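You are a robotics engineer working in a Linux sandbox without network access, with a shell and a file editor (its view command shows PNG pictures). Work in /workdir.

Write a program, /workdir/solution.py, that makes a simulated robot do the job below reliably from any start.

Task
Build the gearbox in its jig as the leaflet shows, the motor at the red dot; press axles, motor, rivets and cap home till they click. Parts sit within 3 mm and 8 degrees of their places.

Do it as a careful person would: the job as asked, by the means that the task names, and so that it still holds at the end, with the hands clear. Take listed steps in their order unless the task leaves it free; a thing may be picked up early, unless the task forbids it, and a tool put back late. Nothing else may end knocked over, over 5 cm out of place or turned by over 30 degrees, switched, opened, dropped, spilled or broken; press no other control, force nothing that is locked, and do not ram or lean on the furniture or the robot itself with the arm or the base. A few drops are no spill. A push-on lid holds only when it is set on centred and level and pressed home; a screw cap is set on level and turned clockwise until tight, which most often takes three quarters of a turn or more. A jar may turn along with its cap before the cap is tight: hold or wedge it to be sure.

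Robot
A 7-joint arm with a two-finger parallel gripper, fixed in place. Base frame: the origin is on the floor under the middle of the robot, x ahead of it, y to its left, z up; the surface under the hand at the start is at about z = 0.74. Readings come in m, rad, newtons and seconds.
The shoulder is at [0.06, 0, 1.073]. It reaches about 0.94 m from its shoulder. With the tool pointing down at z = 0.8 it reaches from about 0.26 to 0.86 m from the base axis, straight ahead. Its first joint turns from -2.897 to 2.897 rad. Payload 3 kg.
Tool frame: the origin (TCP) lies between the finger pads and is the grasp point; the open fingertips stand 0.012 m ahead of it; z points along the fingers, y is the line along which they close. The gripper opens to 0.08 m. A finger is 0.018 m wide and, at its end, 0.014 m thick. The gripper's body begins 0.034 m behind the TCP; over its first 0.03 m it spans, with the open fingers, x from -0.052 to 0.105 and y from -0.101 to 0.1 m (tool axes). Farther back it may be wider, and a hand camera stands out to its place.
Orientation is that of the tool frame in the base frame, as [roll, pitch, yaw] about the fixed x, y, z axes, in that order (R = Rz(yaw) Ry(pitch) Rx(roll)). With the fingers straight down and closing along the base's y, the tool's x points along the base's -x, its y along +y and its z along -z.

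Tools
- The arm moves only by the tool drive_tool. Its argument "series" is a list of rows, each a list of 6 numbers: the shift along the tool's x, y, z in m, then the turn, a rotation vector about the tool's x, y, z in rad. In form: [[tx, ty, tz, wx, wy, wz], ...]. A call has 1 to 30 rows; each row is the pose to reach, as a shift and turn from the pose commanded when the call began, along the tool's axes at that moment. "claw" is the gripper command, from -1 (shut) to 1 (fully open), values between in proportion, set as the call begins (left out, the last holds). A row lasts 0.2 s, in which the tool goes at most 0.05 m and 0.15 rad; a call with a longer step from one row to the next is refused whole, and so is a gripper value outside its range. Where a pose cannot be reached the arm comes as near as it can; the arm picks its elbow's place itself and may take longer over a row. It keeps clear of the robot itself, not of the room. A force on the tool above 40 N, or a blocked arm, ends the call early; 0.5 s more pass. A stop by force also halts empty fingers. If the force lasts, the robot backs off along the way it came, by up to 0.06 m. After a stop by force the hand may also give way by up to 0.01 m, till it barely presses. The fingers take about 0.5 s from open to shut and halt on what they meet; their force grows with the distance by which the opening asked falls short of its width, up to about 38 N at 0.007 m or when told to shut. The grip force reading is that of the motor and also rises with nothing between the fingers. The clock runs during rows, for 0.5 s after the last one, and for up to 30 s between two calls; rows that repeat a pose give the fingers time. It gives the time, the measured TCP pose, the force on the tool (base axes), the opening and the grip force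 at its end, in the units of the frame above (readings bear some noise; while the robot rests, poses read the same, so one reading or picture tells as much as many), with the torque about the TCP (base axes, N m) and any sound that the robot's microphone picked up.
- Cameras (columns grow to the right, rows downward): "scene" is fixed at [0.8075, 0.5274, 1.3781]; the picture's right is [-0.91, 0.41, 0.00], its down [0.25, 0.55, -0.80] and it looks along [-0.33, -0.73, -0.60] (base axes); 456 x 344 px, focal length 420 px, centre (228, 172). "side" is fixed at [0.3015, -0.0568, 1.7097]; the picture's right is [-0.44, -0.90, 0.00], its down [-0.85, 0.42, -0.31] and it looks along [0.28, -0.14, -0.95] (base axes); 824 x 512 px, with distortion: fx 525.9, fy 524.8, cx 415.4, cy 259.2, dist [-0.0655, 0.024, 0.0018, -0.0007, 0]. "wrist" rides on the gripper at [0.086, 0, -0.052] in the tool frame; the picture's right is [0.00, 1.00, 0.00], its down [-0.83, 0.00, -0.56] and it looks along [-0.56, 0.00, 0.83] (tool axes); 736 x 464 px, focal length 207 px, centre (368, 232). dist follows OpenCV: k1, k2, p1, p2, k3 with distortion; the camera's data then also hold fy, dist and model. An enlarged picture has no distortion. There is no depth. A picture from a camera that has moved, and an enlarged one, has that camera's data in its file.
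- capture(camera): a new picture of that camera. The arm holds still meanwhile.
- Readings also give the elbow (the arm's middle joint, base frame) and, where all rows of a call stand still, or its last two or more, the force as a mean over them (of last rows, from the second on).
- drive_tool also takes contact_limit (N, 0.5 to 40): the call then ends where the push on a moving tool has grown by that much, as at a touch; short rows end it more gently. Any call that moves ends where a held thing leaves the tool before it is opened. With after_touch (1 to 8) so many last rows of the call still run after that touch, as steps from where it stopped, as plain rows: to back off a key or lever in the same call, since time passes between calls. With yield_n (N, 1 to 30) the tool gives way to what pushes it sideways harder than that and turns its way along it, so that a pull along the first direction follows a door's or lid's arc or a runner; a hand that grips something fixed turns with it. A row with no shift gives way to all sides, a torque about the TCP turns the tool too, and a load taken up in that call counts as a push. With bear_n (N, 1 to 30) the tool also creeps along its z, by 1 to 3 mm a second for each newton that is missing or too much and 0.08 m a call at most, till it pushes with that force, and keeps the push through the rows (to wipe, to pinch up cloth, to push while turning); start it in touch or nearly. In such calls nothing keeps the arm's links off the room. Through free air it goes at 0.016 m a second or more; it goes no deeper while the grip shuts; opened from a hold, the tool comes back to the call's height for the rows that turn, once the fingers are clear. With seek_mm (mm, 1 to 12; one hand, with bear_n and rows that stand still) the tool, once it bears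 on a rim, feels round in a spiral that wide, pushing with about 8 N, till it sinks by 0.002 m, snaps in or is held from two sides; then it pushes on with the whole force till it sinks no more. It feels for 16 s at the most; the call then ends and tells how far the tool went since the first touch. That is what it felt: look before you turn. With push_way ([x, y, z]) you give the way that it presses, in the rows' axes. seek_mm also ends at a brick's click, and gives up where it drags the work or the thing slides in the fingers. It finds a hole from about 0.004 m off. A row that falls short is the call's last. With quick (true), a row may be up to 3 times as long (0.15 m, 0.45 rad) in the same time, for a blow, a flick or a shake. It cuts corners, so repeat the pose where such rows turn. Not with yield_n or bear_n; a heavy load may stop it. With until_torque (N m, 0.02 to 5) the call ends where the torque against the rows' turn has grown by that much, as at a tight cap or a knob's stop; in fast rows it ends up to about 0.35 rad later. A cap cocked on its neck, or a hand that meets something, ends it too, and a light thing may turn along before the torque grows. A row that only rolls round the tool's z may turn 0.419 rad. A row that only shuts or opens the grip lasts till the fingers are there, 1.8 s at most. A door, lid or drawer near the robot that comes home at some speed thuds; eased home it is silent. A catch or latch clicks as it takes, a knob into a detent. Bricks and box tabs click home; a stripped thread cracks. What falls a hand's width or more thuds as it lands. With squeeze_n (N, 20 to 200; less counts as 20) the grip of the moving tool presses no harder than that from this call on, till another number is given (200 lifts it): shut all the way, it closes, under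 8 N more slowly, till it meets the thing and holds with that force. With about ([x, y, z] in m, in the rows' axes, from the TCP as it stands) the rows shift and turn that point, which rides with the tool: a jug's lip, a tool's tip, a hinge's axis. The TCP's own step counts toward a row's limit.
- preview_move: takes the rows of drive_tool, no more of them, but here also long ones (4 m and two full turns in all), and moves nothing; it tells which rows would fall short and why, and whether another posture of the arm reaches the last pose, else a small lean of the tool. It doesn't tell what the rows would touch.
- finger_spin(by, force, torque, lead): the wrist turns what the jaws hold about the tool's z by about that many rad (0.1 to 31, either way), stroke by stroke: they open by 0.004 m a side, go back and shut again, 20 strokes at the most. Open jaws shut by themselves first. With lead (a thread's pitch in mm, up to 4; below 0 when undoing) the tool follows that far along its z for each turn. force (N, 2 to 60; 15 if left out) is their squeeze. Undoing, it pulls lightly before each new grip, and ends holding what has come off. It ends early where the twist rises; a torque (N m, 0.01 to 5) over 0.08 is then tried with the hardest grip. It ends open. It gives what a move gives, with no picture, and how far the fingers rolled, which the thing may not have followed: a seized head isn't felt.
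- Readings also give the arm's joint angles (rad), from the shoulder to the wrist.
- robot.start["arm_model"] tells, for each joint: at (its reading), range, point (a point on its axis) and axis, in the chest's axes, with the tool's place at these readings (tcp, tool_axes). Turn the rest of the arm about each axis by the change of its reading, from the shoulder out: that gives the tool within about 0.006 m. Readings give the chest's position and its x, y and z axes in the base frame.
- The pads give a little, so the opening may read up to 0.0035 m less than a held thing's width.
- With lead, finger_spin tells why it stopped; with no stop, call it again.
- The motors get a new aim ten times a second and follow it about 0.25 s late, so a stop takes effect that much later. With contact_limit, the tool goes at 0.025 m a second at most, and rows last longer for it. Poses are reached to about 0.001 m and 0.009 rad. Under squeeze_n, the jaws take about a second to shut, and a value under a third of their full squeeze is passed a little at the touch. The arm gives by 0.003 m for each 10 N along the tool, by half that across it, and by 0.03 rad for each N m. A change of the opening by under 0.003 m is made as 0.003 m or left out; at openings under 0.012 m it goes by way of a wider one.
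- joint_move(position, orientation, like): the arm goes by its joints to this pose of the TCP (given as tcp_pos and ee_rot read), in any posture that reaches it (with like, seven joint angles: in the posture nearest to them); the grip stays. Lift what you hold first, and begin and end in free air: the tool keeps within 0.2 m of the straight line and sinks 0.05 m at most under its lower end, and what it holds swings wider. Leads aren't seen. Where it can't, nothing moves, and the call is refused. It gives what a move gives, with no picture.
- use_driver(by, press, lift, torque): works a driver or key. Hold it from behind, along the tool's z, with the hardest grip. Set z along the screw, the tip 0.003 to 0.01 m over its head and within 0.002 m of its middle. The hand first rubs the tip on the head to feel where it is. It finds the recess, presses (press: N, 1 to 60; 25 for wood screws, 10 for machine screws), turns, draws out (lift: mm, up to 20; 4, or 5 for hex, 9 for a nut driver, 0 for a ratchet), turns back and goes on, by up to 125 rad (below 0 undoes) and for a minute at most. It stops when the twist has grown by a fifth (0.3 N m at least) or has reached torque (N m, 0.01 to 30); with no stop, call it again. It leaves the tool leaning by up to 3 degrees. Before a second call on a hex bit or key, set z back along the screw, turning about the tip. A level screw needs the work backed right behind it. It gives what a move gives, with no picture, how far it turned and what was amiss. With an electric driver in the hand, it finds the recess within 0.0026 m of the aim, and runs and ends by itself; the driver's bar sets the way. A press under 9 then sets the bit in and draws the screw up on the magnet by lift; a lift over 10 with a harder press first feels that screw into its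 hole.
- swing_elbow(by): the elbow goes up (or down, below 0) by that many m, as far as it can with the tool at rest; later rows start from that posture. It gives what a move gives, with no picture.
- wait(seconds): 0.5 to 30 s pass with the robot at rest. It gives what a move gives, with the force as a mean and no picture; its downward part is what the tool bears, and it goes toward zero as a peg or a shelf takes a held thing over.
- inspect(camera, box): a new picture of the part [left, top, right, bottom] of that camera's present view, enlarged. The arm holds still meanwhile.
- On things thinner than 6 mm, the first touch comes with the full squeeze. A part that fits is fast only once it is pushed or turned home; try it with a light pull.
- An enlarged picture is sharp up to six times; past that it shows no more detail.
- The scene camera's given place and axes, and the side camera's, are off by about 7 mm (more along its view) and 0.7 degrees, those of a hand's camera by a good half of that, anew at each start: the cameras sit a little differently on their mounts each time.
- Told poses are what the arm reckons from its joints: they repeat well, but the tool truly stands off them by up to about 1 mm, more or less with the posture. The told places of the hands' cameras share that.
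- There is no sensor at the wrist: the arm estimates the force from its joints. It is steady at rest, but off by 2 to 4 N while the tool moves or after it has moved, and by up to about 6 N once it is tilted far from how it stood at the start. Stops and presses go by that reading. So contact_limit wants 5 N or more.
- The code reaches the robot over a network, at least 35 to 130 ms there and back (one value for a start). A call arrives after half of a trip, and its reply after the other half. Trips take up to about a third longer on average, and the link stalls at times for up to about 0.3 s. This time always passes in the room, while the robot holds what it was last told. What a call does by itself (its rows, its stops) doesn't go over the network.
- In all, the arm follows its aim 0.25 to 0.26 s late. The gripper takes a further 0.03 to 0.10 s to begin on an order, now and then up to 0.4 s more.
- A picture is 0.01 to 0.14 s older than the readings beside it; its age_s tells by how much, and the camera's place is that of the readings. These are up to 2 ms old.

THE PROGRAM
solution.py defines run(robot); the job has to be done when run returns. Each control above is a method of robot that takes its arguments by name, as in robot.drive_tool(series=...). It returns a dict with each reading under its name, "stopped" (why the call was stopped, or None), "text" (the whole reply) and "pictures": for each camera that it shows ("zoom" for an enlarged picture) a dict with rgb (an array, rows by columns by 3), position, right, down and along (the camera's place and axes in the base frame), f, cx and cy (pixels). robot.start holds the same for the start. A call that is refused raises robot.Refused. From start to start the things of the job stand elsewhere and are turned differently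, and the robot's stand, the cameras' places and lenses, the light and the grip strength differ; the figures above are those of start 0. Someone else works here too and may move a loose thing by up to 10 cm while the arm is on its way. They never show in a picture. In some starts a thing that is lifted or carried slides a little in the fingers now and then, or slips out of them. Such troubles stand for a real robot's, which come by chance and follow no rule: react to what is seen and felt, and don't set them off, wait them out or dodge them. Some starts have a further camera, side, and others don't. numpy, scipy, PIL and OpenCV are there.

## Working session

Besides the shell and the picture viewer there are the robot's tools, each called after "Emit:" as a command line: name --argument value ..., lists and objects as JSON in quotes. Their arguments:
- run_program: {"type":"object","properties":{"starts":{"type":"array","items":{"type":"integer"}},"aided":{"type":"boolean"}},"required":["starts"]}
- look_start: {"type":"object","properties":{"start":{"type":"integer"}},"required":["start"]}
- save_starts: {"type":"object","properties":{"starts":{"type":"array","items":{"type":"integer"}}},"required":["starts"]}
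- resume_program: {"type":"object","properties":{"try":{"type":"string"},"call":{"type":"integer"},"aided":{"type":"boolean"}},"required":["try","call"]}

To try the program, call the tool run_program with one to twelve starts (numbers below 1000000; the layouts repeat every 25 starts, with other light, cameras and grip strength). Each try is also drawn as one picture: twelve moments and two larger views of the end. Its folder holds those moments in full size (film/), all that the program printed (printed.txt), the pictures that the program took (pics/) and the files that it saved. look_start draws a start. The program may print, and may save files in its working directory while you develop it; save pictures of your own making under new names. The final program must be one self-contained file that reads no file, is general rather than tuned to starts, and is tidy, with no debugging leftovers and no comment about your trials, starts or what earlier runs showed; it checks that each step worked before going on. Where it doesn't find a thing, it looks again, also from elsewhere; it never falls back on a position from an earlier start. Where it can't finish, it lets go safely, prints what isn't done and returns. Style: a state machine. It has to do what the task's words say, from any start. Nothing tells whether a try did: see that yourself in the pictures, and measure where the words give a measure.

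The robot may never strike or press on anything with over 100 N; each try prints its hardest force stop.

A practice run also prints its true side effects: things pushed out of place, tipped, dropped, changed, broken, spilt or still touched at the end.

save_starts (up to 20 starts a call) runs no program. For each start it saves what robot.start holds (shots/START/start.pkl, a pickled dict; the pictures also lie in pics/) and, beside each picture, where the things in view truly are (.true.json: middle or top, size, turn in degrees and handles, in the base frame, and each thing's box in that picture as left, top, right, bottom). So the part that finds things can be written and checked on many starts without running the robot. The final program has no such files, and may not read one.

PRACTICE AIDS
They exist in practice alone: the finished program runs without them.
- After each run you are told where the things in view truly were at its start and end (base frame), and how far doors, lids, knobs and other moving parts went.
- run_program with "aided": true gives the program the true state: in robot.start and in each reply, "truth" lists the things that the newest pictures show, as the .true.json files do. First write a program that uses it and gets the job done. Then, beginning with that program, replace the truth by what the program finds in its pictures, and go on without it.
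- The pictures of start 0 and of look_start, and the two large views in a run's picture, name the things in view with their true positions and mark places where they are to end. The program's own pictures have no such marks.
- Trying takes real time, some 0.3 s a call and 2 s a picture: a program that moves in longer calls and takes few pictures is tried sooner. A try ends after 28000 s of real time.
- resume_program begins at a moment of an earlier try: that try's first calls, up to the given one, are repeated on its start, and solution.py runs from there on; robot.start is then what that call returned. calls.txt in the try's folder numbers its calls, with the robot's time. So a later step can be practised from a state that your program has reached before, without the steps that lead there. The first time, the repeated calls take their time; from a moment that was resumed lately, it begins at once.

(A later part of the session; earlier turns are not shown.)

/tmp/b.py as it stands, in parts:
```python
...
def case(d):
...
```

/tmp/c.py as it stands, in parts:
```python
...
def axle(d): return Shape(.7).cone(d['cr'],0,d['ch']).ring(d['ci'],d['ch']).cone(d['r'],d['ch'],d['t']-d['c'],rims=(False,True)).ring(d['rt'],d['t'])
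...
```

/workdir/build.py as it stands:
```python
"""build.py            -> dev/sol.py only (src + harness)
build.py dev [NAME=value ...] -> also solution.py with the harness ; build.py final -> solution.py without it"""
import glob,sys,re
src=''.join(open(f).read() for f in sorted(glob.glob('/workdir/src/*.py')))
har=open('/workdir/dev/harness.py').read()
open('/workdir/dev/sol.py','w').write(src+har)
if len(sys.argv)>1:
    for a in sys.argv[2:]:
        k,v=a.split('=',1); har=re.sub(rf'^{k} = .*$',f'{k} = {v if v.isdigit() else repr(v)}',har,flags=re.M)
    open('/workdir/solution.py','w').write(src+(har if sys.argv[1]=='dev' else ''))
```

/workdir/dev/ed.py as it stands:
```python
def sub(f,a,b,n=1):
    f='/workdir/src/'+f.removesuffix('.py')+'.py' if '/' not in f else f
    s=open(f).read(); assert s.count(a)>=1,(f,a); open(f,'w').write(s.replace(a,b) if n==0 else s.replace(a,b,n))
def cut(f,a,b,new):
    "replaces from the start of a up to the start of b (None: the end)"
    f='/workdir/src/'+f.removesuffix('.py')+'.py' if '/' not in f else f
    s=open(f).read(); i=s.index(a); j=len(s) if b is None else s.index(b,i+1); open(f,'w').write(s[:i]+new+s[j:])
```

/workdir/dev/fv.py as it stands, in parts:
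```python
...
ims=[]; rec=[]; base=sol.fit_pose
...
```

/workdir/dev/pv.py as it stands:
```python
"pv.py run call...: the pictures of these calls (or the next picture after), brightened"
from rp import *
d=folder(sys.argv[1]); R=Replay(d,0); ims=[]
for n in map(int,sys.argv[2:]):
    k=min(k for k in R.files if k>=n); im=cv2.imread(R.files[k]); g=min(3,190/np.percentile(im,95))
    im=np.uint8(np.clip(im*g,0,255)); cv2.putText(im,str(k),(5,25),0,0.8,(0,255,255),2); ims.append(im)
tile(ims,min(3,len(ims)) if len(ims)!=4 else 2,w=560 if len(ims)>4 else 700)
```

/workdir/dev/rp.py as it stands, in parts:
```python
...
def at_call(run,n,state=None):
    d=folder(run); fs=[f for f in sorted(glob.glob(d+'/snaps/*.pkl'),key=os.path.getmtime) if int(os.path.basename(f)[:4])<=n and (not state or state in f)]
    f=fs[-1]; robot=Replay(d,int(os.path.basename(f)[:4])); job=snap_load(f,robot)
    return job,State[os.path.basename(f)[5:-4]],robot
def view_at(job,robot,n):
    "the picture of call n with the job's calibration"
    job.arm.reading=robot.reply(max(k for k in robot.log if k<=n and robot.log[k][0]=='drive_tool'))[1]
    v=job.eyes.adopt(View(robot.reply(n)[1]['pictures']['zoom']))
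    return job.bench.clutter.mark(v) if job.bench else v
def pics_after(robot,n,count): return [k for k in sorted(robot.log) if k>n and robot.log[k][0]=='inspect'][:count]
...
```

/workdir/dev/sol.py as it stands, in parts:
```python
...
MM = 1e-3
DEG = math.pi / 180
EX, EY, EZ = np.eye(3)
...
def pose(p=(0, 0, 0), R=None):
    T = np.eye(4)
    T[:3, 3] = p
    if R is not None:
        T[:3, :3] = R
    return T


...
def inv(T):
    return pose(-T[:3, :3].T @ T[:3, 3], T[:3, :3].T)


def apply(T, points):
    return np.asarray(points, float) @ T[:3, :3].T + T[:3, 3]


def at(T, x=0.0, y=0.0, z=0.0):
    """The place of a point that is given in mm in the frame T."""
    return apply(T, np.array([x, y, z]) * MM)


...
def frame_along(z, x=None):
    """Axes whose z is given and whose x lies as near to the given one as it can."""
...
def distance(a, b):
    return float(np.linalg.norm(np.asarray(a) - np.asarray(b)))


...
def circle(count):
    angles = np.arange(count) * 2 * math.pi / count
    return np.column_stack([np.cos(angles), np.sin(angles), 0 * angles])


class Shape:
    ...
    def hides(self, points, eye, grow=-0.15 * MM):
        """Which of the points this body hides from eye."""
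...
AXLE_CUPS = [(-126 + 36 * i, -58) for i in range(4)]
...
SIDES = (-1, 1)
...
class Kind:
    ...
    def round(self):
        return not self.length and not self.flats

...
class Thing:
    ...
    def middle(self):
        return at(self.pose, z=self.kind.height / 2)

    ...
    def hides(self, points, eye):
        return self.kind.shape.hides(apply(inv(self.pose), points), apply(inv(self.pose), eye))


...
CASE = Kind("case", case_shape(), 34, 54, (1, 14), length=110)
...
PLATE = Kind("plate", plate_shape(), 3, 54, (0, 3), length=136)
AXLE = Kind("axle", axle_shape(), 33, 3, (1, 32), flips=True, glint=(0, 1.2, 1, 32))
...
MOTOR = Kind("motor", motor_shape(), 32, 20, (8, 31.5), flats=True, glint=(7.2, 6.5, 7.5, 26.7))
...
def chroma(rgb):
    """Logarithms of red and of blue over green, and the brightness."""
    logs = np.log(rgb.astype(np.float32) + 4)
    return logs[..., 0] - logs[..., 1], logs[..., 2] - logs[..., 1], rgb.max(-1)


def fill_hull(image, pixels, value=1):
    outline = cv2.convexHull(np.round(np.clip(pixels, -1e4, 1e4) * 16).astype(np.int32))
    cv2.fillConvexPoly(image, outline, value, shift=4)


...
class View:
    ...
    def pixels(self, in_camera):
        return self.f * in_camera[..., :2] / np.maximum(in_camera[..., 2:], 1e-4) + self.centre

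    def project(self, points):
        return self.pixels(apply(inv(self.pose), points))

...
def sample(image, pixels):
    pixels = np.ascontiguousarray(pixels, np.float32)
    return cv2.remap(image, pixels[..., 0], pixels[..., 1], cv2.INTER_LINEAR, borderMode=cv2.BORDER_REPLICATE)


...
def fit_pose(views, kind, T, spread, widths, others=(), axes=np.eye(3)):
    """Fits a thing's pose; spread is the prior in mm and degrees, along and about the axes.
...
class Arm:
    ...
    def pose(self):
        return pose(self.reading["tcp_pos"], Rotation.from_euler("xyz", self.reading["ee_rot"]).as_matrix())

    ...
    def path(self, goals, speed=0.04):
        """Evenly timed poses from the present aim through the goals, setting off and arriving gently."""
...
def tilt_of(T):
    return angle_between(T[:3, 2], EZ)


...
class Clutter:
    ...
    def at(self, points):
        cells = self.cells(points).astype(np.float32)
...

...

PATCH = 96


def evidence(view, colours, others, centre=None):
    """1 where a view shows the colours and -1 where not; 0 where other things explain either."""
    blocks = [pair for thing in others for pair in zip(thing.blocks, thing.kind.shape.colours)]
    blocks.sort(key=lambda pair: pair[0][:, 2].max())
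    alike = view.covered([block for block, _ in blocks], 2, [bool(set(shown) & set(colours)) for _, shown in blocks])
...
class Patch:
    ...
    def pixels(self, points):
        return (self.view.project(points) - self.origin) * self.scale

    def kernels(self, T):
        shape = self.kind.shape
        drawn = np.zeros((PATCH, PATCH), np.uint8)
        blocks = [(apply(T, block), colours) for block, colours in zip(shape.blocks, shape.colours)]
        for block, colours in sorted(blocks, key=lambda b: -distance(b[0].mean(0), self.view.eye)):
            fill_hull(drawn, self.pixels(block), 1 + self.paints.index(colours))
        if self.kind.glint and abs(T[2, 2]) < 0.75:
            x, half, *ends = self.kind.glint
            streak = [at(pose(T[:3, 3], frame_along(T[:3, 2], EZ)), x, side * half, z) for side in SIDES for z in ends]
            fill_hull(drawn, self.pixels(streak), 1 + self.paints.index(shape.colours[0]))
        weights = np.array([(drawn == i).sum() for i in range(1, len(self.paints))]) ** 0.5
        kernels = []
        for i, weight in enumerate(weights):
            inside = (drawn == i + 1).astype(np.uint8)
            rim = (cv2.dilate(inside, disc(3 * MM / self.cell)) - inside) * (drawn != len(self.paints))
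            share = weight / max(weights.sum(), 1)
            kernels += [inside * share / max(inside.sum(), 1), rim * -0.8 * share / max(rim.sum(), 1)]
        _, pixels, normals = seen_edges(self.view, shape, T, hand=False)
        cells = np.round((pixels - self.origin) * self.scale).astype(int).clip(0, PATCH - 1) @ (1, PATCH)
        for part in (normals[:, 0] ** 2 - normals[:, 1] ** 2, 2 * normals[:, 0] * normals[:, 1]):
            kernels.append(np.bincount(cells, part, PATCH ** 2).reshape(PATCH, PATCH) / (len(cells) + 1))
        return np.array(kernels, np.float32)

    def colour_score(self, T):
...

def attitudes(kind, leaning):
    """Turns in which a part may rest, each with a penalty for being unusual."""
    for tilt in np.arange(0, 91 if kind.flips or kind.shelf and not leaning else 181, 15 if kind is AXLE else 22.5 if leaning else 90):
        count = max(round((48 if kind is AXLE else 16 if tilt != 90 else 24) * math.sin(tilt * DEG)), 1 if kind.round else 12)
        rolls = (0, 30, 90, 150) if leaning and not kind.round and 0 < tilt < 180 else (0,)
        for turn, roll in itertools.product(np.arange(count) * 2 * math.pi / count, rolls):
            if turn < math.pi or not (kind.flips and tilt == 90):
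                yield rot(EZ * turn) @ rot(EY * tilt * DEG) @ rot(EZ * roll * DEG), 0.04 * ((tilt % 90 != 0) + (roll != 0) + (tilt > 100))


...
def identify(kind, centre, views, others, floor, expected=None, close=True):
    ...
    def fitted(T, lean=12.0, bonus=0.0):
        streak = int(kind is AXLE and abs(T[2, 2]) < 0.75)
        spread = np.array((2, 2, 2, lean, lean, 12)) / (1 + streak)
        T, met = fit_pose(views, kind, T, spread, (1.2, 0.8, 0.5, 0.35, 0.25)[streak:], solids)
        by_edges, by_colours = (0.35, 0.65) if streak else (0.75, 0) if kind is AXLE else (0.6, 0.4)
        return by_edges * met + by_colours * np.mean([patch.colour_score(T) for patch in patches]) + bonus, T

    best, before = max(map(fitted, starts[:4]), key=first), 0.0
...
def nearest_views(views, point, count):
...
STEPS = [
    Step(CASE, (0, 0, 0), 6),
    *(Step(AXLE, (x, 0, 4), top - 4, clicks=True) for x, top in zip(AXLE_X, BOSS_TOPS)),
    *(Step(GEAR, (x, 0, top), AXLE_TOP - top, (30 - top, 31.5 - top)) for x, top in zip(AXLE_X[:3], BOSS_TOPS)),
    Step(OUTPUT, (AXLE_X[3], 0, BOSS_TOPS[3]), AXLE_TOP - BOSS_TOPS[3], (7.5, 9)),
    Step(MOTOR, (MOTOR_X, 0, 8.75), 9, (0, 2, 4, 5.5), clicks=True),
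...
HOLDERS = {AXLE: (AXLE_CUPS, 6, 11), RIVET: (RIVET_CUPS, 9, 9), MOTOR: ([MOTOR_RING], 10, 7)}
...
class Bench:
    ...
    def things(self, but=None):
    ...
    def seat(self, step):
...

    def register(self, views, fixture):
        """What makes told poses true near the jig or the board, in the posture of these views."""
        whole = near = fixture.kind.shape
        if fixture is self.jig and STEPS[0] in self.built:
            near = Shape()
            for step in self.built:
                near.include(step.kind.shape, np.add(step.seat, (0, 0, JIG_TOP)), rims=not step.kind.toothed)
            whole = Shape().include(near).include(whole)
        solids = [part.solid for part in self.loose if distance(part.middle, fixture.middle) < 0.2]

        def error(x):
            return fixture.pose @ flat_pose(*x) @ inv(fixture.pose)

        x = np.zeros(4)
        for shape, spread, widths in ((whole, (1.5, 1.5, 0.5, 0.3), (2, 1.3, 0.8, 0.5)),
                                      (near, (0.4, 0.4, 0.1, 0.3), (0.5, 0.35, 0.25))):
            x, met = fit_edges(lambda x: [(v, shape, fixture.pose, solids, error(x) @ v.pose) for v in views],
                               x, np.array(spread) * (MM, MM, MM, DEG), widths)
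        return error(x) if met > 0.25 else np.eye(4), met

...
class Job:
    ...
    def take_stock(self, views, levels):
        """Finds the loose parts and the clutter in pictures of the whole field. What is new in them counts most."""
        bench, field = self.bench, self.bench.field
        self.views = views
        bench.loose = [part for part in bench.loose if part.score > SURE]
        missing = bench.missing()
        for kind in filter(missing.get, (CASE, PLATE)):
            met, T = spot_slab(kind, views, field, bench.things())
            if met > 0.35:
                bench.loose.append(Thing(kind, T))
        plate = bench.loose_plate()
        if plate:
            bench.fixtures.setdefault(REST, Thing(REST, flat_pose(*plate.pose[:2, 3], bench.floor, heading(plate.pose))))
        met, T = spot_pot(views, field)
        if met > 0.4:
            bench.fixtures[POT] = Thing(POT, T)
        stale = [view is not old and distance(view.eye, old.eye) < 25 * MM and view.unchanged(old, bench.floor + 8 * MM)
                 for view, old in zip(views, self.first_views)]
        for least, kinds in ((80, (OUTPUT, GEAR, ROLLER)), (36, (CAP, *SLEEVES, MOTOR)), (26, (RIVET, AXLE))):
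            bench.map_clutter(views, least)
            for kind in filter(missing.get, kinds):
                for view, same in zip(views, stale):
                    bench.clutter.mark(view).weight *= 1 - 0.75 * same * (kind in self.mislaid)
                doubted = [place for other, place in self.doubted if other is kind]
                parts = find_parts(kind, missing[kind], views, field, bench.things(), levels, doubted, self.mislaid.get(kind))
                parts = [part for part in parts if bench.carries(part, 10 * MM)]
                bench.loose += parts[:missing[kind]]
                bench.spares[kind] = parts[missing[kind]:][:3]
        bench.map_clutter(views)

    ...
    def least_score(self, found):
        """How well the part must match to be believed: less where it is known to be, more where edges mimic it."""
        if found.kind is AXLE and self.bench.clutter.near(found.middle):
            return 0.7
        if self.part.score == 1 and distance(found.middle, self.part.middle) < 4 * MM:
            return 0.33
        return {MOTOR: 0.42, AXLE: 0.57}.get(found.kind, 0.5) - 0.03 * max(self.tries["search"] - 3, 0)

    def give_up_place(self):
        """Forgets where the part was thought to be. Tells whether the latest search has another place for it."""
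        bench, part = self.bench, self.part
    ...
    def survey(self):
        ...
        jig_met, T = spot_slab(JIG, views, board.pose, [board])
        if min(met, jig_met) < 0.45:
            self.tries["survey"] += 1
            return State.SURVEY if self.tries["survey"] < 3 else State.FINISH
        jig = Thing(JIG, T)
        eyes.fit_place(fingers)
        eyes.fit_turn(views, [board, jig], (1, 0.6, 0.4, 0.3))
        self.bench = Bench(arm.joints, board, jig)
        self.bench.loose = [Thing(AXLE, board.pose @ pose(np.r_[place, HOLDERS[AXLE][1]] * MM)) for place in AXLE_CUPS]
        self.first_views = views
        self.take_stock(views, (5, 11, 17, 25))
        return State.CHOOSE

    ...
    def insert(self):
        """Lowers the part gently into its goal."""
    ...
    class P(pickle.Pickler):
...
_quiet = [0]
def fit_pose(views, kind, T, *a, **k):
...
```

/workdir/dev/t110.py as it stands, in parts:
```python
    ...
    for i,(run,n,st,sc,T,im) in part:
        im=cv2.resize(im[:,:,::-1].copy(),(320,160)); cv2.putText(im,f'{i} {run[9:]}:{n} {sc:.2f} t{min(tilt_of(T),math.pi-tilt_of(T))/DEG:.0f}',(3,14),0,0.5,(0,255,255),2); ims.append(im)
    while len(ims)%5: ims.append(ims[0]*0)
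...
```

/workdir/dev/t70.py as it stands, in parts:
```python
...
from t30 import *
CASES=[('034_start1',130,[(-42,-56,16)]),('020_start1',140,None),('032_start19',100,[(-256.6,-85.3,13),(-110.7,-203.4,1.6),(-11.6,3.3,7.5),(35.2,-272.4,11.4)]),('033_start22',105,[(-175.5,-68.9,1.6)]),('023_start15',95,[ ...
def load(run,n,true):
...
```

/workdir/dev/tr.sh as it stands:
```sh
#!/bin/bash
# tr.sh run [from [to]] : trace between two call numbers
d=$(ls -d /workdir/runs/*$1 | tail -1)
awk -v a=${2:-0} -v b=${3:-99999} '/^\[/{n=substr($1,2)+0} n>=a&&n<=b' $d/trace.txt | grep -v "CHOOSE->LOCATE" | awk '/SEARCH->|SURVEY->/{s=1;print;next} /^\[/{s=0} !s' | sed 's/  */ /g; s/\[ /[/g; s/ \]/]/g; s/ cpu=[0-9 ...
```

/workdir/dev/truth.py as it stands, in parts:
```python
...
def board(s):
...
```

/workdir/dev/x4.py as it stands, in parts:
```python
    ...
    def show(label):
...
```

```bash
cd /workdir && cat src/g_eyes.py; cat src/a_head.py | sed -n 1,106p
```

```text
# ---------------------------------------------------------------- the hand's camera

def finger_poses(tool, gap):
    return [tool @ pose((0, side * gap / 2, 0), np.column_stack([side * EY, EZ, side * EX])) for side in SIDES]


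def finger_edges(gap):
    """The edges of the fingertips that show best, in the tool's frame."""
    shape = Shape(0.5)
    for side, ends in itertools.product(SIDES, (
            ((8, 1.5, 10.3), (8, 12.5, 10.3)), ((8.75, 9.35, -5), (8.75, 9.35, 8)), ((8.75, 14.2, -5), (8.75, 14.15, 7)),
            ((8.75, 2, -5.5), (8.75, 8, -5.5)), ((-8.75, 1.5, -5.5), (-8.75, 7.5, -5.5)), ((7, 8.1, -5.5), (-7, 8.1, -5.5)))):
        shape.line(*((x, side * (y + gap / 2 / MM), z) for x, y, z in ends))
    return shape


class Eyes:
    """Takes pictures with the wrist camera and knows how that camera truly sits on the hand."""

    def __init__(self, robot, arm):
        self.robot, self.arm = robot, arm
        self.lens = View(robot.start["pictures"]["wrist"])
        self.mount = inv(arm.pose) @ self.lens.told
        self.fix = np.eye(4)
        self.gains = np.ones(3, np.float32)
        self.adopt(self.lens)

    def camera(self, tool):
        return tool @ self.mount @ self.fix

    def adopt(self, view):
        """Ties a view to the arm's reading, from which the camera's own told place stands off a little."""
        view.tool, view.gap = self.arm.pose, self.arm.gap
        view.told = view.tool @ self.mount
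        view.hand = [(FINGER, T) for T in finger_poses(view.tool, view.gap)] + [(PALM, view.tool)]
        return self.correct(view)

    def correct(self, view):
        view.pose = view.told @ self.fix
        view.gains = self.gains
        return view

    def look(self, points, margin=0.0):
        """An enlarged picture that shows the points with a margin (m) round them."""
        local = apply(inv(self.camera(self.arm.pose)), np.atleast_2d(points))
        pixels, size = self.lens.pixels(local) + 0.5, np.array(self.lens.size)
        span = np.ptp(pixels, axis=0) + 2 * margin * self.lens.f / np.median(local[:, 2])
        span = size * np.clip((span / size).max(), 1 / 6, 1)
        corner = np.clip((pixels.min(0) + pixels.max(0) - span) / 2, 0, size - span)
        reply = self.robot.inspect(camera="wrist", box=[*map(float, corner), *map(float, corner + span)])
        return self.adopt(View(reply["pictures"]["zoom"]))

    def look_down(self):
        """The part of the picture that is free of the hand."""
        width, height = self.lens.size
        box = np.array([0.206 * width, 0.037 * height, 0.794 * width, 0.625 * height])
        return self.adopt(View(self.robot.inspect(camera="wrist", box=box.tolist())["pictures"]["zoom"]))

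    def look_at_fingers(self):
        view = self.look(np.vstack([apply(T, FINGER.blocks[0]) for T in finger_poses(self.arm.pose, self.arm.gap)]), 0.012)
        view.hand = []
        return view

    def fit_place(self, views):
        """Finds the camera's place on the hand from the fingers in a narrow and a wide opening."""
        shapes = [finger_edges(view.gap) for view in views]

        def scene(x, count=len(views)):
            return [(v, s, v.tool, (), v.told @ pose(x, self.fix[:3, :3])) for v, s in zip(views[:count], shapes)]

        best = (self.fix[:3, 3], 0.0)
        for shift in sorted(itertools.product(range(-12, 13, 3), range(-12, 13, 3), (0, -8, 8)), key=np.linalg.norm):
            fit = fit_edges(lambda x: scene(x, 1), self.fix[:3, 3] + np.array(shift) * MM, [5 * MM] * 3, (2, 1.2, 0.7, 0.4))
            best = max(best, fit, key=second)
            if best[1] > 0.8:
                break
        self.fix[:3, 3], met = fit_edges(scene, best[0], [5 * MM] * 3, (1.5, 1, 0.6, 0.4, 0.25, 0.15))
        return met

    def fit_turn(self, views, things, widths):
        """Finds the camera's turn on the hand from things that lie flat, and corrects their poses."""
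        def poses(x):
            return [nudged(thing.pose, np.r_[step[:3], 0, 0, step[3]]) for thing, step in zip(things, x[3:].reshape(-1, 4))]

        def scene(x):
            fix = nudged(self.fix, np.r_[0, 0, 0, x[:3]])
            return [(v, thing.kind.shape, T, (), v.told @ fix) for thing, T in zip(things, poses(x)) for v in views]

        spread = np.r_[[0.5 * DEG] * 3, [8 * MM, 8 * MM, 4 * MM, 3 * DEG] * len(things)]
        x, met = fit_edges(scene, np.zeros(len(spread)), spread, widths)
        self.fix = nudged(self.fix, np.r_[0, 0, 0, x[:3]])
        for thing, T in zip(things, poses(x)):
            thing.pose = T
        for view in views:
            self.correct(view)
        return met

    def balance(self, views, board):
        """Sets the colour gains from the board's known colour."""
        points = grid(board.pose, (-140, 140), (-40, 30), 4, 6)
        seen = np.vstack([sample(v.rgb, v.project(points))[v.holds(v.project(points))] for v in views])
        self.gains[:] = BOARD_RGB / np.median(seen, axis=0)
"""Builds the note feed gearbox in its jig, in the order of the leaflet."""
import itertools
import math
import re
from collections import Counter
from dataclasses import dataclass, replace
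from enum import Enum, auto
from functools import cache, cached_property
from operator import itemgetter

import cv2
import numpy as np
from scipy import fft, ndimage
from scipy.spatial.transform import Rotation

MM = 1e-3
DEG = math.pi / 180
EX, EY, EZ = np.eye(3)
first, second = itemgetter(0), itemgetter(1)


# ---------------------------------------------------------------- poses

def unit(v):
    v = np.asarray(v, float)
    return v / (np.linalg.norm(v, axis=-1, keepdims=True) + 1e-12)


def rot(vec):
    return cv2.Rodrigues(np.asarray(vec, float))[0]


def rotvec(R):
    return Rotation.from_matrix(R[:3, :3]).as_rotvec()


def pose(p=(0, 0, 0), R=None):
    T = np.eye(4)
    T[:3, 3] = p
    if R is not None:
        T[:3, :3] = R
    return T


def flat_pose(x, y, z, yaw):
    return pose((x, y, z), rot(EZ * yaw))


def inv(T):
    return pose(-T[:3, :3].T @ T[:3, 3], T[:3, :3].T)


def apply(T, points):
    return np.asarray(points, float) @ T[:3, :3].T + T[:3, 3]


def at(T, x=0.0, y=0.0, z=0.0):
    """The place of a point that is given in mm in the frame T."""
    return apply(T, np.array([x, y, z]) * MM)


def moved(T, shift):
    return pose(T[:3, 3] + shift, T[:3, :3])


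def nudged(T, step):
    """T shifted by step[:3] and turned by step[3:] about its origin, in the parent's axes."""
    return pose(T[:3, 3] + step[:3], rot(step[3:]) @ T[:3, :3])


def line_between(a, b, step, turn=0.14):
    """Poses on the straight way from a to b, no farther apart than a step (m) and a turn (rad)."""
    change = np.r_[b[:3, 3] - a[:3, 3], rotvec(b @ inv(a))]
    count = max(1, math.ceil(np.linalg.norm(change[:3]) / step), math.ceil(np.linalg.norm(change[3:]) / turn))
    return [nudged(a, change * (i + 1) / count) for i in range(count)]


def heading(T):
    return math.atan2(T[1, 0], T[0, 0])


def wrap(angle):
    return (angle + math.pi) % (2 * math.pi) - math.pi


def direction(angle):
    return np.array([math.cos(angle), math.sin(angle), 0.0])


def angle_between(a, b):
    return math.acos(np.clip(np.dot(unit(a), unit(b)), -1, 1))


def frame_along(z, x=None):
    """Axes whose z is given and whose x lies as near to the given one as it can."""
    z = unit(z)
    if x is None or np.linalg.norm(np.cross(z, unit(x))) < 1e-3:
        x = EX if abs(z[0]) < 0.8 else EY
    y = unit(np.cross(z, x))
    return np.column_stack([np.cross(y, z), y, z])


def distance(a, b):
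    return float(np.linalg.norm(np.asarray(a) - np.asarray(b)))
```

```bash
cd /workdir && W=260 dev/tr.sh 050_start504 170 196; cd dev; python pv.py 050_start504 172 181 184 193 194 2>&1 | tail -3; grep -n "inspect" ../runs/050_start504/calls.txt | awk -F'[ :]' '$1>=168 && $1<=196' | cut -c1-80 | head
```

```text
[170] LOCATE->PLAN axle b=[-35.04 -74.46 7.63] t90 t=298
 identify axle score=0.78 d=[-0.95 -0.53 -0.34] tilt=90
[174] PLAN->PICK axle b=[-35.04 -74.46 7.63] t90 goal=holder cost=8.5 w=3.0 rough=False tilt 34->56 lift=33.0 mid=[-2.95 0. 19.21] t=298
[174] PICK->CARRY axle b=[-35.04 -74.46 7.63] t90 gap=1.6 t=314
 fit axle met=0.88 d=[0.33 0.11 0.33] r=[-0. 0.01 0.22]
 #180 [] p=[615.6 352.7 761.1] F=[-1. 1. 7.] 
[184] CARRY->ALIGN axle b=[-35.04 -74.46 7.63] t90 t=321
[185] ALIGN->INSERT axle b=[-89.97 -58.01 32.87] t180 t=323
 register met=0.82 d=[0.63 0.77 0.45] r=-0.12
 hand 0.96 0.96 0.91 0.93 d=[0.42 -0.06 -0.16] r=[0.1 -0.06 0.14] met=0.96
 #188 [] p=[594.9 419.3 785.1] F=[-2. -3. 19.] 
[188] INSERT->RELEASE axle b=[-89.97 -58.01 32.87] t180 t=325
 #189 ['contact_limit=7'] row 7: the force on the tool p=[593.6 417.6 775.7] F=[-1. -1. 4.] 
[189] RELEASE->LOCATE axle b=[-89.92 -58.07 -9.78] t180 t=328
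[191] LOCATE->SEARCH axle b=[-89.92 -58.07 -9.78] t180 t=335
 identify axle score=0.07 d=[-6.82 7.79 14.73] tilt=74
[195] SEARCH->CHOOSE axle b=[-89.92 -58.07 -9.78] t180 plate[124 -204 11]; output gear[103 25 22].94; white gear[-75 55 18].79; white gear[-25 56 18].78; white gear[-126 56 18].78; roller[69 88 8].60; cap[-37 -142 5].82; red sleeve[-240 0 8].92; yellow sleeve[
168:168 276.3 s inspect
170:170 278.8 s inspect
172:172 295.6 s inspect
174:174 297.8 s inspect
176:176 303.3 s inspect
186:186 320.8 s inspect
187:187 320.9 s inspect
193:193 332.9 s inspect
195:195 335.2 s inspect
```

```bash
cd /workdir/dev; python pv.py 050_start504 187 193 195 | tail -3; ls ../runs/050_start504/film
```

```text
00_0s.png
01_60s.png
02_108s.png
03_155s.png
04_226s.png
05_328s.png
06_416s.png
07_581s.png
08_832s.png
09_1026s.png
10_1200s.png
11_1384s.png
```

View /workdir/m.png

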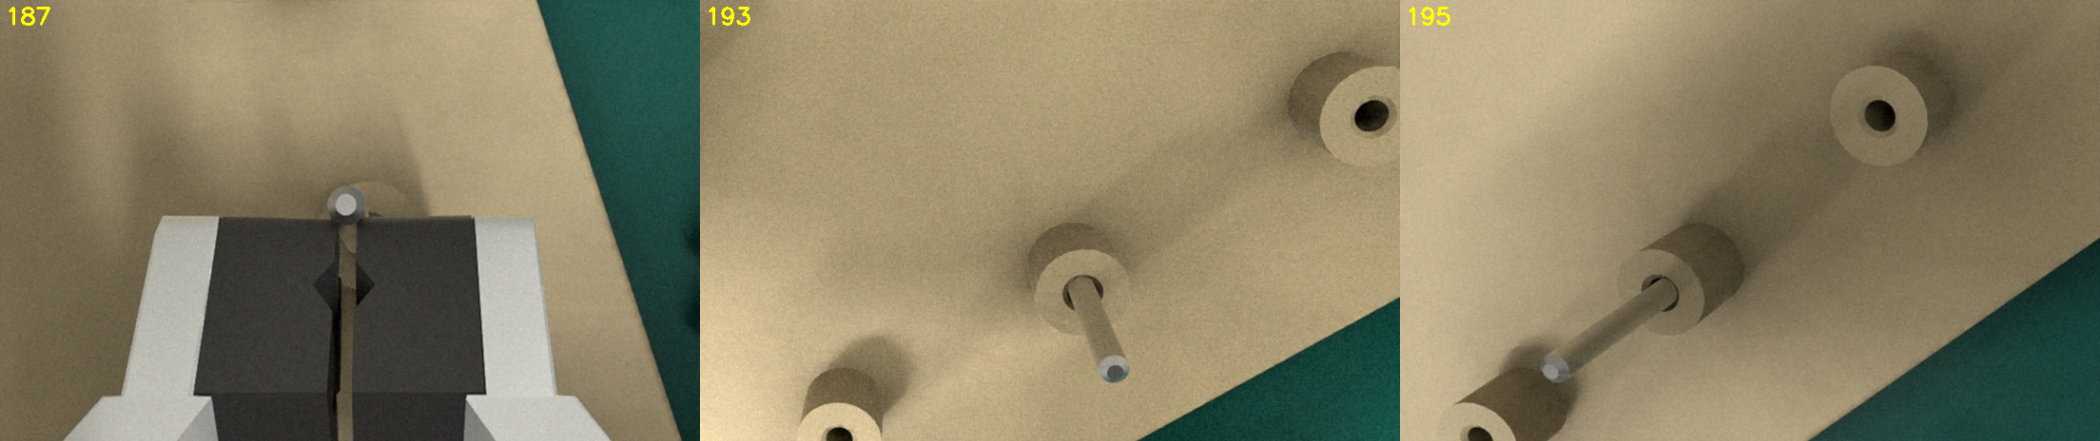

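```bash
cd /workdir/dev && cat > t114.py <<'E'
from dims import *
def test(run,n,st='SEARCH'):
    job,_,robot=at_call(run,n,st); vs=[view_at(job,robot,k) for k in pics_after(robot,robot.n,9)]; b=job.bench
    holes=[b.board.pose@pose(np.r_[p,6]*MM) for p in AXLE_CUPS]+[b.seat(s) for s in STEPS if s.kind is AXLE]
    known=[int(any(t.kind is AXLE and distance(t.middle,at(T,z=16.5))<5*MM for t in b.things())) for T in holes]
    out=[]
    sol._quiet[0]+=1
    for T in holes:
        others=[t.solid for t in b.things() if distance(t.middle,at(T,z=16.5))>5*MM]
        near=nearest_views(vs,at(T,z=16.5),4)
        out.append(fit_pose(near,AXLE,T,(1,1,1,2,2,1),(1.2,0.8),others)[1])
    print(run,n,' '.join(f'{k}:{m:.2f}' for k,m in zip(known,out)))
for run,n in (('050_start504',152),('050_start504',195),('050_start504',470),('050_start500',150),('050_start500',240),('050_start512',190),('043_start309',110),('037_start209',200),('036_start24',99),('037_start204',152),('034_start1',147),('033_start22',122),('032_start19',117)):
    try: test(run,n)
    except Exception as e: print(run,n,repr(e))
E
python t114.py
```

```text
050_start504 152 0:0.28 0:0.23 0:0.32 0:0.34 1:0.77 1:0.76 1:0.78 0:0.47
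050_start504 195 0:0.31 0:0.75 0:0.29 0:0.22 1:0.76 1:0.74 1:0.72 0:0.37
050_start504 470 0:0.27 0:0.72 0:0.31 0:0.30 1:0.71 1:0.80 1:0.75 0:0.47
050_start500 150 0:0.32 0:0.23 1:0.79 1:0.77 1:0.72 0:0.41 0:0.40 0:0.45
050_start500 240 0:0.36 0:0.24 0:0.28 0:0.29 1:0.76 1:0.79 1:0.82 0:0.44
050_start512 190 0:0.31 0:0.28 0:0.28 0:0.25 1:0.76 1:0.78 1:0.78 0:0.45
043_start309 110 0:0.30 0:0.25 1:0.70 1:0.68 1:0.70 0:0.38 0:0.39 0:0.43
037_start209 200 0:0.28 0:0.26 0:0.28 0:0.26 1:0.73 1:0.78 1:0.75 0:0.43
036_start24 99 0:0.34 0:0.26 1:0.71 1:0.75 1:0.76 0:0.37 0:0.37 0:0.40
037_start204 152 0:0.29 1:0.75 1:0.72 1:0.80 0:0.37 0:0.32 0:0.32 0:0.41
034_start1 147 0:0.26 0:0.30 0:0.33 0:0.29 1:0.75 1:0.76 1:0.76 0:0.44
033_start22 122 0:0.25 0:0.23 0:0.27 1:0.71 1:0.74 1:0.75 0:0.38 0:0.41
032_start19 117 0:0.27 0:0.31 0:0.31 0:0.29 0:0.40 0:0.39 0:0.41 0:0.50
```

```bash
cd /workdir && cat > /tmp/e1.py <<'E'
import sys; sys.path.insert(0,'/workdir/dev')
from ed import *
sub('h_find','''def attitudes(kind, leaning):''','''def streak(view, T, others):
    """In how far a view shows a lying axle at T: a grey streak that is brighter than its flanks and ends where it does."""
    x, z = np.arange(-2.2, 2.3, 0.2), np.arange(-8, AXLE.height + 8.1, 0.5)
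    axes = frame_along(T[:3, 2], view.eye - T[:3, 3])
    points = T[:3, 3] + (x[:, None] * axes[:, 1] + z[:, None, None] * axes[:, 2]) * MM
    red, blue, bright = chroma(255 * cv2.blur(sample(view.light, view.project(points)), (1, 3)) ** (1 / 2.2) * view.gains)
    grey = np.log(8 + bright * np.exp(-((red - 0.02) ** 2 + (blue + 0.05) ** 2) / 0.03))
    core, flanks = grey[:, np.abs(x) < 0.9].max(1), np.maximum(*(grey[:, side * x > 0.5].min(1) for side in SIDES))
    shows = np.clip((core - flanks) / 0.25 - 0.2, 0, 1) * (core > math.log(50))
    beyond = np.abs(z - AXLE.height / 2) - AXLE.height / 2
    seen = (beyond < -1) & (sum(thing.hides(points[:, len(x) // 2] + 2 * MM * axes[:, 0], view.eye) for thing in others) == 0)
    return shows[seen].sum() / (seen.sum() + 2) - shows[beyond > 3].mean()


def attitudes(kind, leaning):''')
sub('h_find','''        streak = int(kind is AXLE and abs(T[2, 2]) < 0.75)
        spread = np.array((2, 2, 2, lean, lean, 12)) / (1 + streak)
        T, met = fit_pose(views, kind, T, spread, (1.2, 0.8, 0.5, 0.35, 0.25)[streak:], solids)
        by_edges, by_colours = (0.35, 0.65) if streak else (0.75, 0) if kind is AXLE else (0.6, 0.4)
        return by_edges * met + by_colours * np.mean([patch.colour_score(T) for patch in patches]) + bonus, T
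''','''        thin = int(kind is AXLE and not stands(T))
        spread = np.array((2, 2, 2, lean, lean, 12)) / (1 + thin)
        T, met = fit_pose(views, kind, T, spread, (1.2, 0.8, 0.5, 0.35, 0.25)[thin:], solids)
        if kind is not AXLE:
            return 0.6 * met + 0.4 * np.mean([patch.colour_score(T) for patch in patches]) + bonus, T
        return (0.75 * met if stands(T) else 0.35 * met + 0.55 * np.mean([streak(v, T, others) for v in views])) + bonus, T
''')
sub('h_find','''        if self.kind.glint and abs(T[2, 2]) < 0.75:
            x, half, *ends = self.kind.glint
            streak = [at(pose(T[:3, 3], frame_along(T[:3, 2], EZ)), x, side * half, z) for side in SIDES for z in ends]
            fill_hull(drawn, self.pixels(streak), 1 + self.paints.index(shape.colours[0]))''','''        if self.kind.glint and not stands(T):
            x, half, *ends = self.kind.glint
            glint = [at(pose(T[:3, 3], frame_along(T[:3, 2], EZ)), x, side * half, z) for side in SIDES for z in ends]
            fill_hull(drawn, self.pixels(glint), 1 + self.paints.index(shape.colours[0]))''')
sub('h_find','''PATCH = 96

''','''PATCH = 96


def stands(T):
    return abs(T[2, 2]) > 0.75

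''')
sub('h_find','''    for tilt in np.arange(0, 91 if kind.flips or kind.shelf and not leaning else 181, 15 if kind is AXLE else 22.5 if leaning else 90):
''','''    least, step = (0 if leaning else 60, 15) if kind is AXLE else (0, 22.5 if leaning else 90)
    for tilt in np.arange(least, 91 if kind.flips or kind.shelf and not leaning else 181, step):
''')
sub('i_bench','''    def register(self, views, fixture):''','''    def holes(self):
        """The poses in which a loose axle can stand: in a cup on the board, or in a free boss of the case."""
        return [self.board.pose @ pose(np.r_[place, HOLDERS[AXLE][1]] * MM) for place in AXLE_CUPS] + \\
            [self.seat(step) for step in STEPS if step.kind is AXLE and step not in self.built and STEPS[0] in self.built]

    def in_hole(self, axle):
        return any(distance(axle.middle[:2], T[:2, 3]) < 5 * MM for T in self.holes())

    def standing_axles(self, views):
        """The axles that are not known and stand in a hole, where they mirror their surroundings and only edges show."""
        found = []
        for T in self.holes():
            if all(distance(part.middle[:2], T[:2, 3]) > 5 * MM for part in self.loose if part.kind is AXLE):
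                near, solids = nearest_views(views, T[:3, 3], 4), [thing.solid for thing in self.things()]
                found.append((fit_pose(near, AXLE, T, (1, 1, 1, 2, 2, 1), (1.2, 0.8), solids)[1], T))
        return [Thing(AXLE, T) for met, T in sorted(found, key=first, reverse=True) if met > 0.58]

    def register(self, views, fixture):''')
sub('j_job','''        self.bench.loose = [Thing(AXLE, board.pose @ pose(np.r_[place, HOLDERS[AXLE][1]] * MM)) for place in AXLE_CUPS]
''','')
sub('j_job','''        missing = bench.missing()
        for kind in filter(missing.get, (CASE, PLATE)):''','''        bench.loose += bench.standing_axles(views)[:bench.missing()[AXLE]]
        missing = bench.missing()
        for kind in filter(missing.get, (CASE, PLATE)):''')
sub('j_job','''        if found.kind is AXLE and self.bench.clutter.near(found.middle):
            return 0.7
        if self.part.score == 1 and distance(found.middle, self.part.middle) < 4 * MM:
            return 0.33
        return {MOTOR: 0.42, AXLE: 0.57}.get(found.kind, 0.5) - 0.03 * max(self.tries["search"] - 3, 0)
''','''        if self.part.score == 1 and distance(found.middle, self.part.middle) < 4 * MM:
            return 0.33
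        if found.kind is AXLE and stands(found.pose) and not self.bench.in_hole(found):
            return np.inf
        return {MOTOR: 0.42, AXLE: 0.57}.get(found.kind, 0.5) - 0.03 * max(self.tries["search"] - 3, 0)
''')
E
python /tmp/e1.py && python build.py && grep -n "clutter.near\|def near(" src/* ; cd dev; cp /tmp/axr.pkl /tmp/axr0.pkl; time OMP_NUM_THREADS=1 python t109.py 2>&1 | tail -5; python - <<'E'
import pickle,numpy as np
A=pickle.load(open('/tmp/axr0.pkl','rb')); B=pickle.load(open('/tmp/axr.pkl','rb'))
REAL=[0,1,2,3,6,12,17,18,19,20,24,25,27,28,47,48,49,50,51,52,53,54,55,56,57,75,76,77,78,79,80,88,101,137,138]
MIS=[5,7,8,9,10,11,14,26]
f=lambda i:f'{i}:{A[i][3]:.2f}>{B[i][3]:.2f}({np.degrees(np.arccos(abs(B[i][4][2,2]))):.0f},{1e3*np.linalg.norm((A[i][4]-B[i][4])[:3]@[0,0,.0165,1]):.1f})'
print(*map(f,REAL)); print(*map(f,MIS)); print(*[f(i) for i in range(len(A)) if i not in REAL+MIS and B[i][3]>0.42 and abs(B[i][4][2,2])<0.75])
E
```

```text
src/h_find.py:117:    def near(self, point):
139
0:0.56>0.73(88,0.2) 1:0.87>0.86(90,0.0) 2:0.58>0.78(90,0.0) 3:0.89>0.77(86,0.9) 6:0.80>0.85(90,1.7) 12:0.57>0.81(90,0.0) 17:0.64>0.84(90,0.0) 18:0.64>0.85(90,0.0) 19:0.64>0.80(90,0.3) 20:0.60>0.72(90,1.6) 24:0.56>0.80(90,0.3) 25:0.57>0.77(90,0.1) 27:0.60>0.83(90,0.1) 28:0.88>0.81(90,0.0) 47:0.75>0.82(73,0.0) 48:0.85>0.82(90,0.0) 49:0.81>0.85(90,0.0) 50:0.86>0.80(90,0.1) 51:0.68>0.69(76,0.0) 52:0.59>0.81(90,0.0) 53:0.61>0.78(90,0.1) 54:0.51>0.77(90,1.7) 55:0.59>0.76(90,0.1) 56:0.63>0.80(90,0.6) 57:0.46>0.74(90,0.0) 75:0.62>0.83(90,0.0) 76:0.88>0.81(90,0.2) 77:0.58>0.82(90,0.0) 78:0.83>0.80(90,0.2) 79:0.83>0.78(90,0.0) 80:0.53>0.78(90,0.0) 88:0.56>0.81(90,0.0) 101:0.78>0.89(90,0.0) 137:0.78>0.79(90,0.0) 138:0.87>0.80(90,0.0)
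5:0.57>0.80(90,11.0) 7:0.53>0.61(74,3.2) 8:0.48>0.73(90,4.0) 9:0.54>0.63(80,11.1) 10:0.46>0.65(55,17.3) 11:0.53>0.51(70,10.9) 14:0.43>0.63(84,11.3) 26:0.52>0.75(89,4.7)
22:0.42>0.53(90,6.5) 46:0.50>0.52(67,13.5) 59:0.44>0.78(90,28.5) 61:0.43>0.43(62,15.9) 65:0.64>0.47(69,1.7) 97:0.43>0.55(46,4.9) 109:0.46>0.51(90,20.1) 117:0.47>0.76(90,10.3)
real	2m30.343s
user	4m35.533s
sys	0m7.969s
```

```bash
cd /workdir/dev && cat > t115.py <<'E'
from dims import *
R=pickle.load(open('/tmp/axr.pkl','rb')); ims=[]
for i in map(int,sys.argv[1:]):
    run,n,st,sc,T,im=R[i]; im=cv2.resize(im[:,:,::-1].copy(),(480,240)); cv2.putText(im,f'{i} {run[9:]}:{n} {sc:.2f} t{min(tilt_of(T),math.pi-tilt_of(T))/DEG:.0f}',(3,14),0,0.5,(0,255,255),2); ims.append(im)
while len(ims)%3: ims.append(ims[0]*0)
cv2.imwrite('/workdir/m.png',np.vstack([np.hstack(ims[i:i+3]) for i in range(0,len(ims),3)]))
E
python t115.py 3 22 46 59 97 109 117 10 14
```

```text
(no output)
```

View /workdir/m.png

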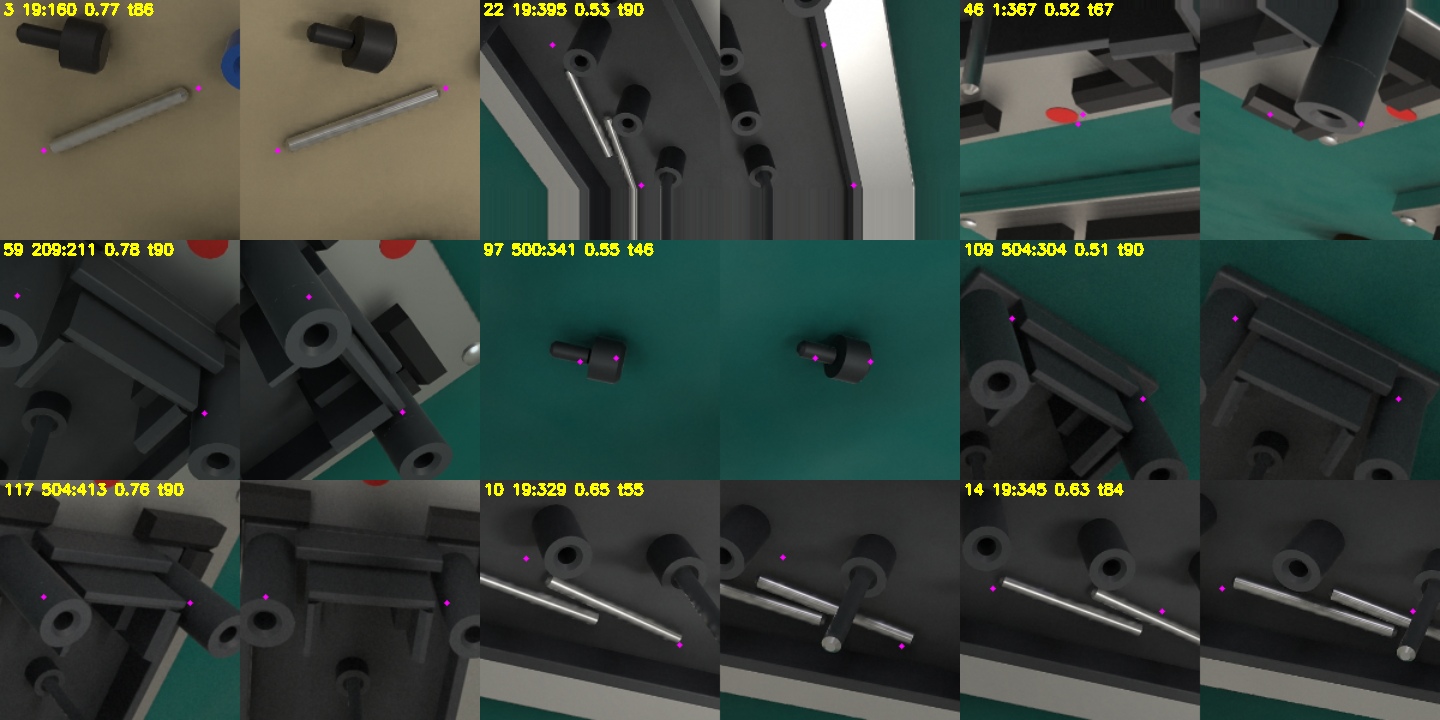

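```bash
cd /workdir/dev && cat > t116.py <<'E'
from dims import *
R=pickle.load(open('/tmp/axr.pkl','rb'))
for i in (59,117):
    run,n,st,sc,T,im=R[i]; job,_,robot=at_call(run,n,st)
    C=job.bench.seat(STEPS[0]); print(np.round(apply(inv(C),[at(T),at(T,z=33)])/MM,1))
R=pickle.load(open('/tmp/axr0.pkl','rb')); P=pickle.load(open('/tmp/axp.pkl','rb'))
REAL=[0,1,2,3,6,12,17,18,19,20,24,25,27,28,47,48,49,50,51,52,53,54,55,56,57,75,76,77,78,79,80,88,101,137,138]
x=np.arange(-4,4.1,.2); z=np.arange(-8,41.1,.2)
def core(c):
    r,b,v=chroma(255*np.clip(c,0,1)**(1/2.2)); g=v*np.exp(-(((r-0.02))**2+((b+0.05))**2)/0.03)
    return int(np.median(g[(z>1)&(z<32)][:,abs(x)<=0.9].max(1)))
print({i:[core(c) for c,h in P[i]] for i in REAL+[29,110,117]})
E
python t116.py
```

```text
[[-62.7  13.6  24.5]
 [-62.9 -19.4  24.5]]
[[-61.  -19.   24.4]
 [-62.9  13.9  24.4]]
{0: [225, 162], 1: [107, 170], 2: [170, 220], 3: [107, 143], 6: [125, 203], 12: [122, 104], 17: [111, 126], 18: [118, 115], 19: [112, 121], 20: [164, 106], 24: [109, 189], 25: [91, 113], 27: [121, 113], 28: [130, 144], 47: [106, 115], 48: [127, 197], 49: [151, 139], 50: [198, 200], 51: [103, 104], 52: [120, 125], 53: [123, 127], 54: [205, 208], 55: [114, 125], 56: [124, 125], 57: [209, 59], 75: [129, 138], 76: [212, 144], 77: [109, 115], 78: [140, 154], 79: [174, 167], 80: [116, 122], 88: [119, 119], 101: [112, 100], 137: [147, 91], 138: [149, 235], 29: [72, 23], 110: [75, 1], 117: [50, 33]}
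```

```bash
cd /workdir && cat > /tmp/e1.py <<'E'
import sys; sys.path.insert(0,'/workdir/dev')
from ed import *
sub('h_find','''    grey = np.log(8 + bright * np.exp(-((red - 0.02) ** 2 + (blue + 0.05) ** 2) / 0.03))
''','''    grey = 8 + bright * np.exp(-((red - 0.02) ** 2 + (blue + 0.05) ** 2) / 0.03)
''')
sub('h_find','''    shows = np.clip((core - flanks) / 0.25 - 0.2, 0, 1) * (core > math.log(50))
''','''    shows = np.interp(core / flanks, (1.05, 1.35), (0, 1)) * np.interp(core, (72, 100), (0, 1))
''')
sub('h_find','''        if kind is not AXLE:
            return 0.6 * met + 0.4 * np.mean([patch.colour_score(T) for patch in patches]) + bonus, T
        return (0.75 * met if stands(T) else 0.35 * met + 0.55 * np.mean([streak(v, T, others) for v in views])) + bonus, T
''','''        cues = met, np.mean([patch.colour_score(T) for patch in patches]), thin and np.mean([streak(v, T, others) for v in views])
        return np.dot(cues, (0.3, 0.25, 0.4) if thin else (0.75, 0, 0) if kind is AXLE else (0.6, 0.4, 0)) + bonus, T
''')
sub('h_find','''    def near(self, point):
        return self.at(point + circle(12)[None] * 12 * MM).any()

''','')
E
python /tmp/e1.py && python build.py; cd dev; OMP_NUM_THREADS=1 python t109.py 2>&1 | tail -5; cat > t117.py <<'E'
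import pickle,numpy as np
A=pickle.load(open('/tmp/axr0.pkl','rb')); B=pickle.load(open('/tmp/axr.pkl','rb'))
REAL=[0,1,2,3,6,12,17,18,19,20,24,25,27,28,47,48,49,50,51,52,53,54,55,56,57,75,76,77,78,79,80,88,101,137,138]
MIS=[5,7,8,9,10,11,14,26]
f=lambda i:f'{i}:{B[i][3]:.2f}({np.degrees(np.arccos(abs(B[i][4][2,2]))):.0f},{1e3*np.linalg.norm((A[i][4]-B[i][4])[:3]@[0,0,.0165,1]):.1f})'
print(*map(f,REAL)); print(*map(f,MIS)); print(*[f(i) for i in range(len(A)) if i not in REAL+MIS and B[i][3]>0.40 and abs(B[i][4][2,2])<0.75])
E
python t117.py
```

```text
139
0:0.69(89,0.0) 1:0.88(90,0.0) 2:0.74(90,0.0) 3:0.83(90,1.7) 6:0.88(90,1.7) 12:0.74(90,0.0) 17:0.79(90,0.0) 18:0.80(90,0.0) 19:0.78(90,0.0) 20:0.74(90,0.5) 24:0.74(90,0.3) 25:0.70(90,0.1) 27:0.77(90,0.0) 28:0.87(90,0.0) 47:0.81(73,0.0) 48:0.86(90,0.0) 49:0.86(90,0.0) 50:0.85(90,0.0) 51:0.69(76,0.0) 52:0.76(90,0.0) 53:0.77(90,0.0) 54:0.73(90,0.0) 55:0.76(90,0.1) 56:0.79(90,0.0) 57:0.59(90,0.0) 75:0.77(90,0.0) 76:0.87(90,0.0) 77:0.75(90,0.0) 78:0.85(90,0.0) 79:0.83(90,0.0) 80:0.71(90,0.0) 88:0.72(90,0.0) 101:0.86(90,0.0) 137:0.80(90,0.0) 138:0.86(90,0.0)
5:0.72(90,11.0) 7:0.60(74,3.2) 8:0.64(78,0.0) 9:0.56(81,9.1) 10:0.55(88,1.0) 11:0.60(56,5.7) 14:0.52(47,0.0) 26:0.68(89,4.7)
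22:0.46(90,10.5) 45:0.41(48,1.1) 59:0.44(41,0.0) 62:0.43(56,3.3) 65:0.57(90,0.1) 105:0.62(46,11.8) 108:0.50(45,11.8) 117:0.47(42,0.0)
```

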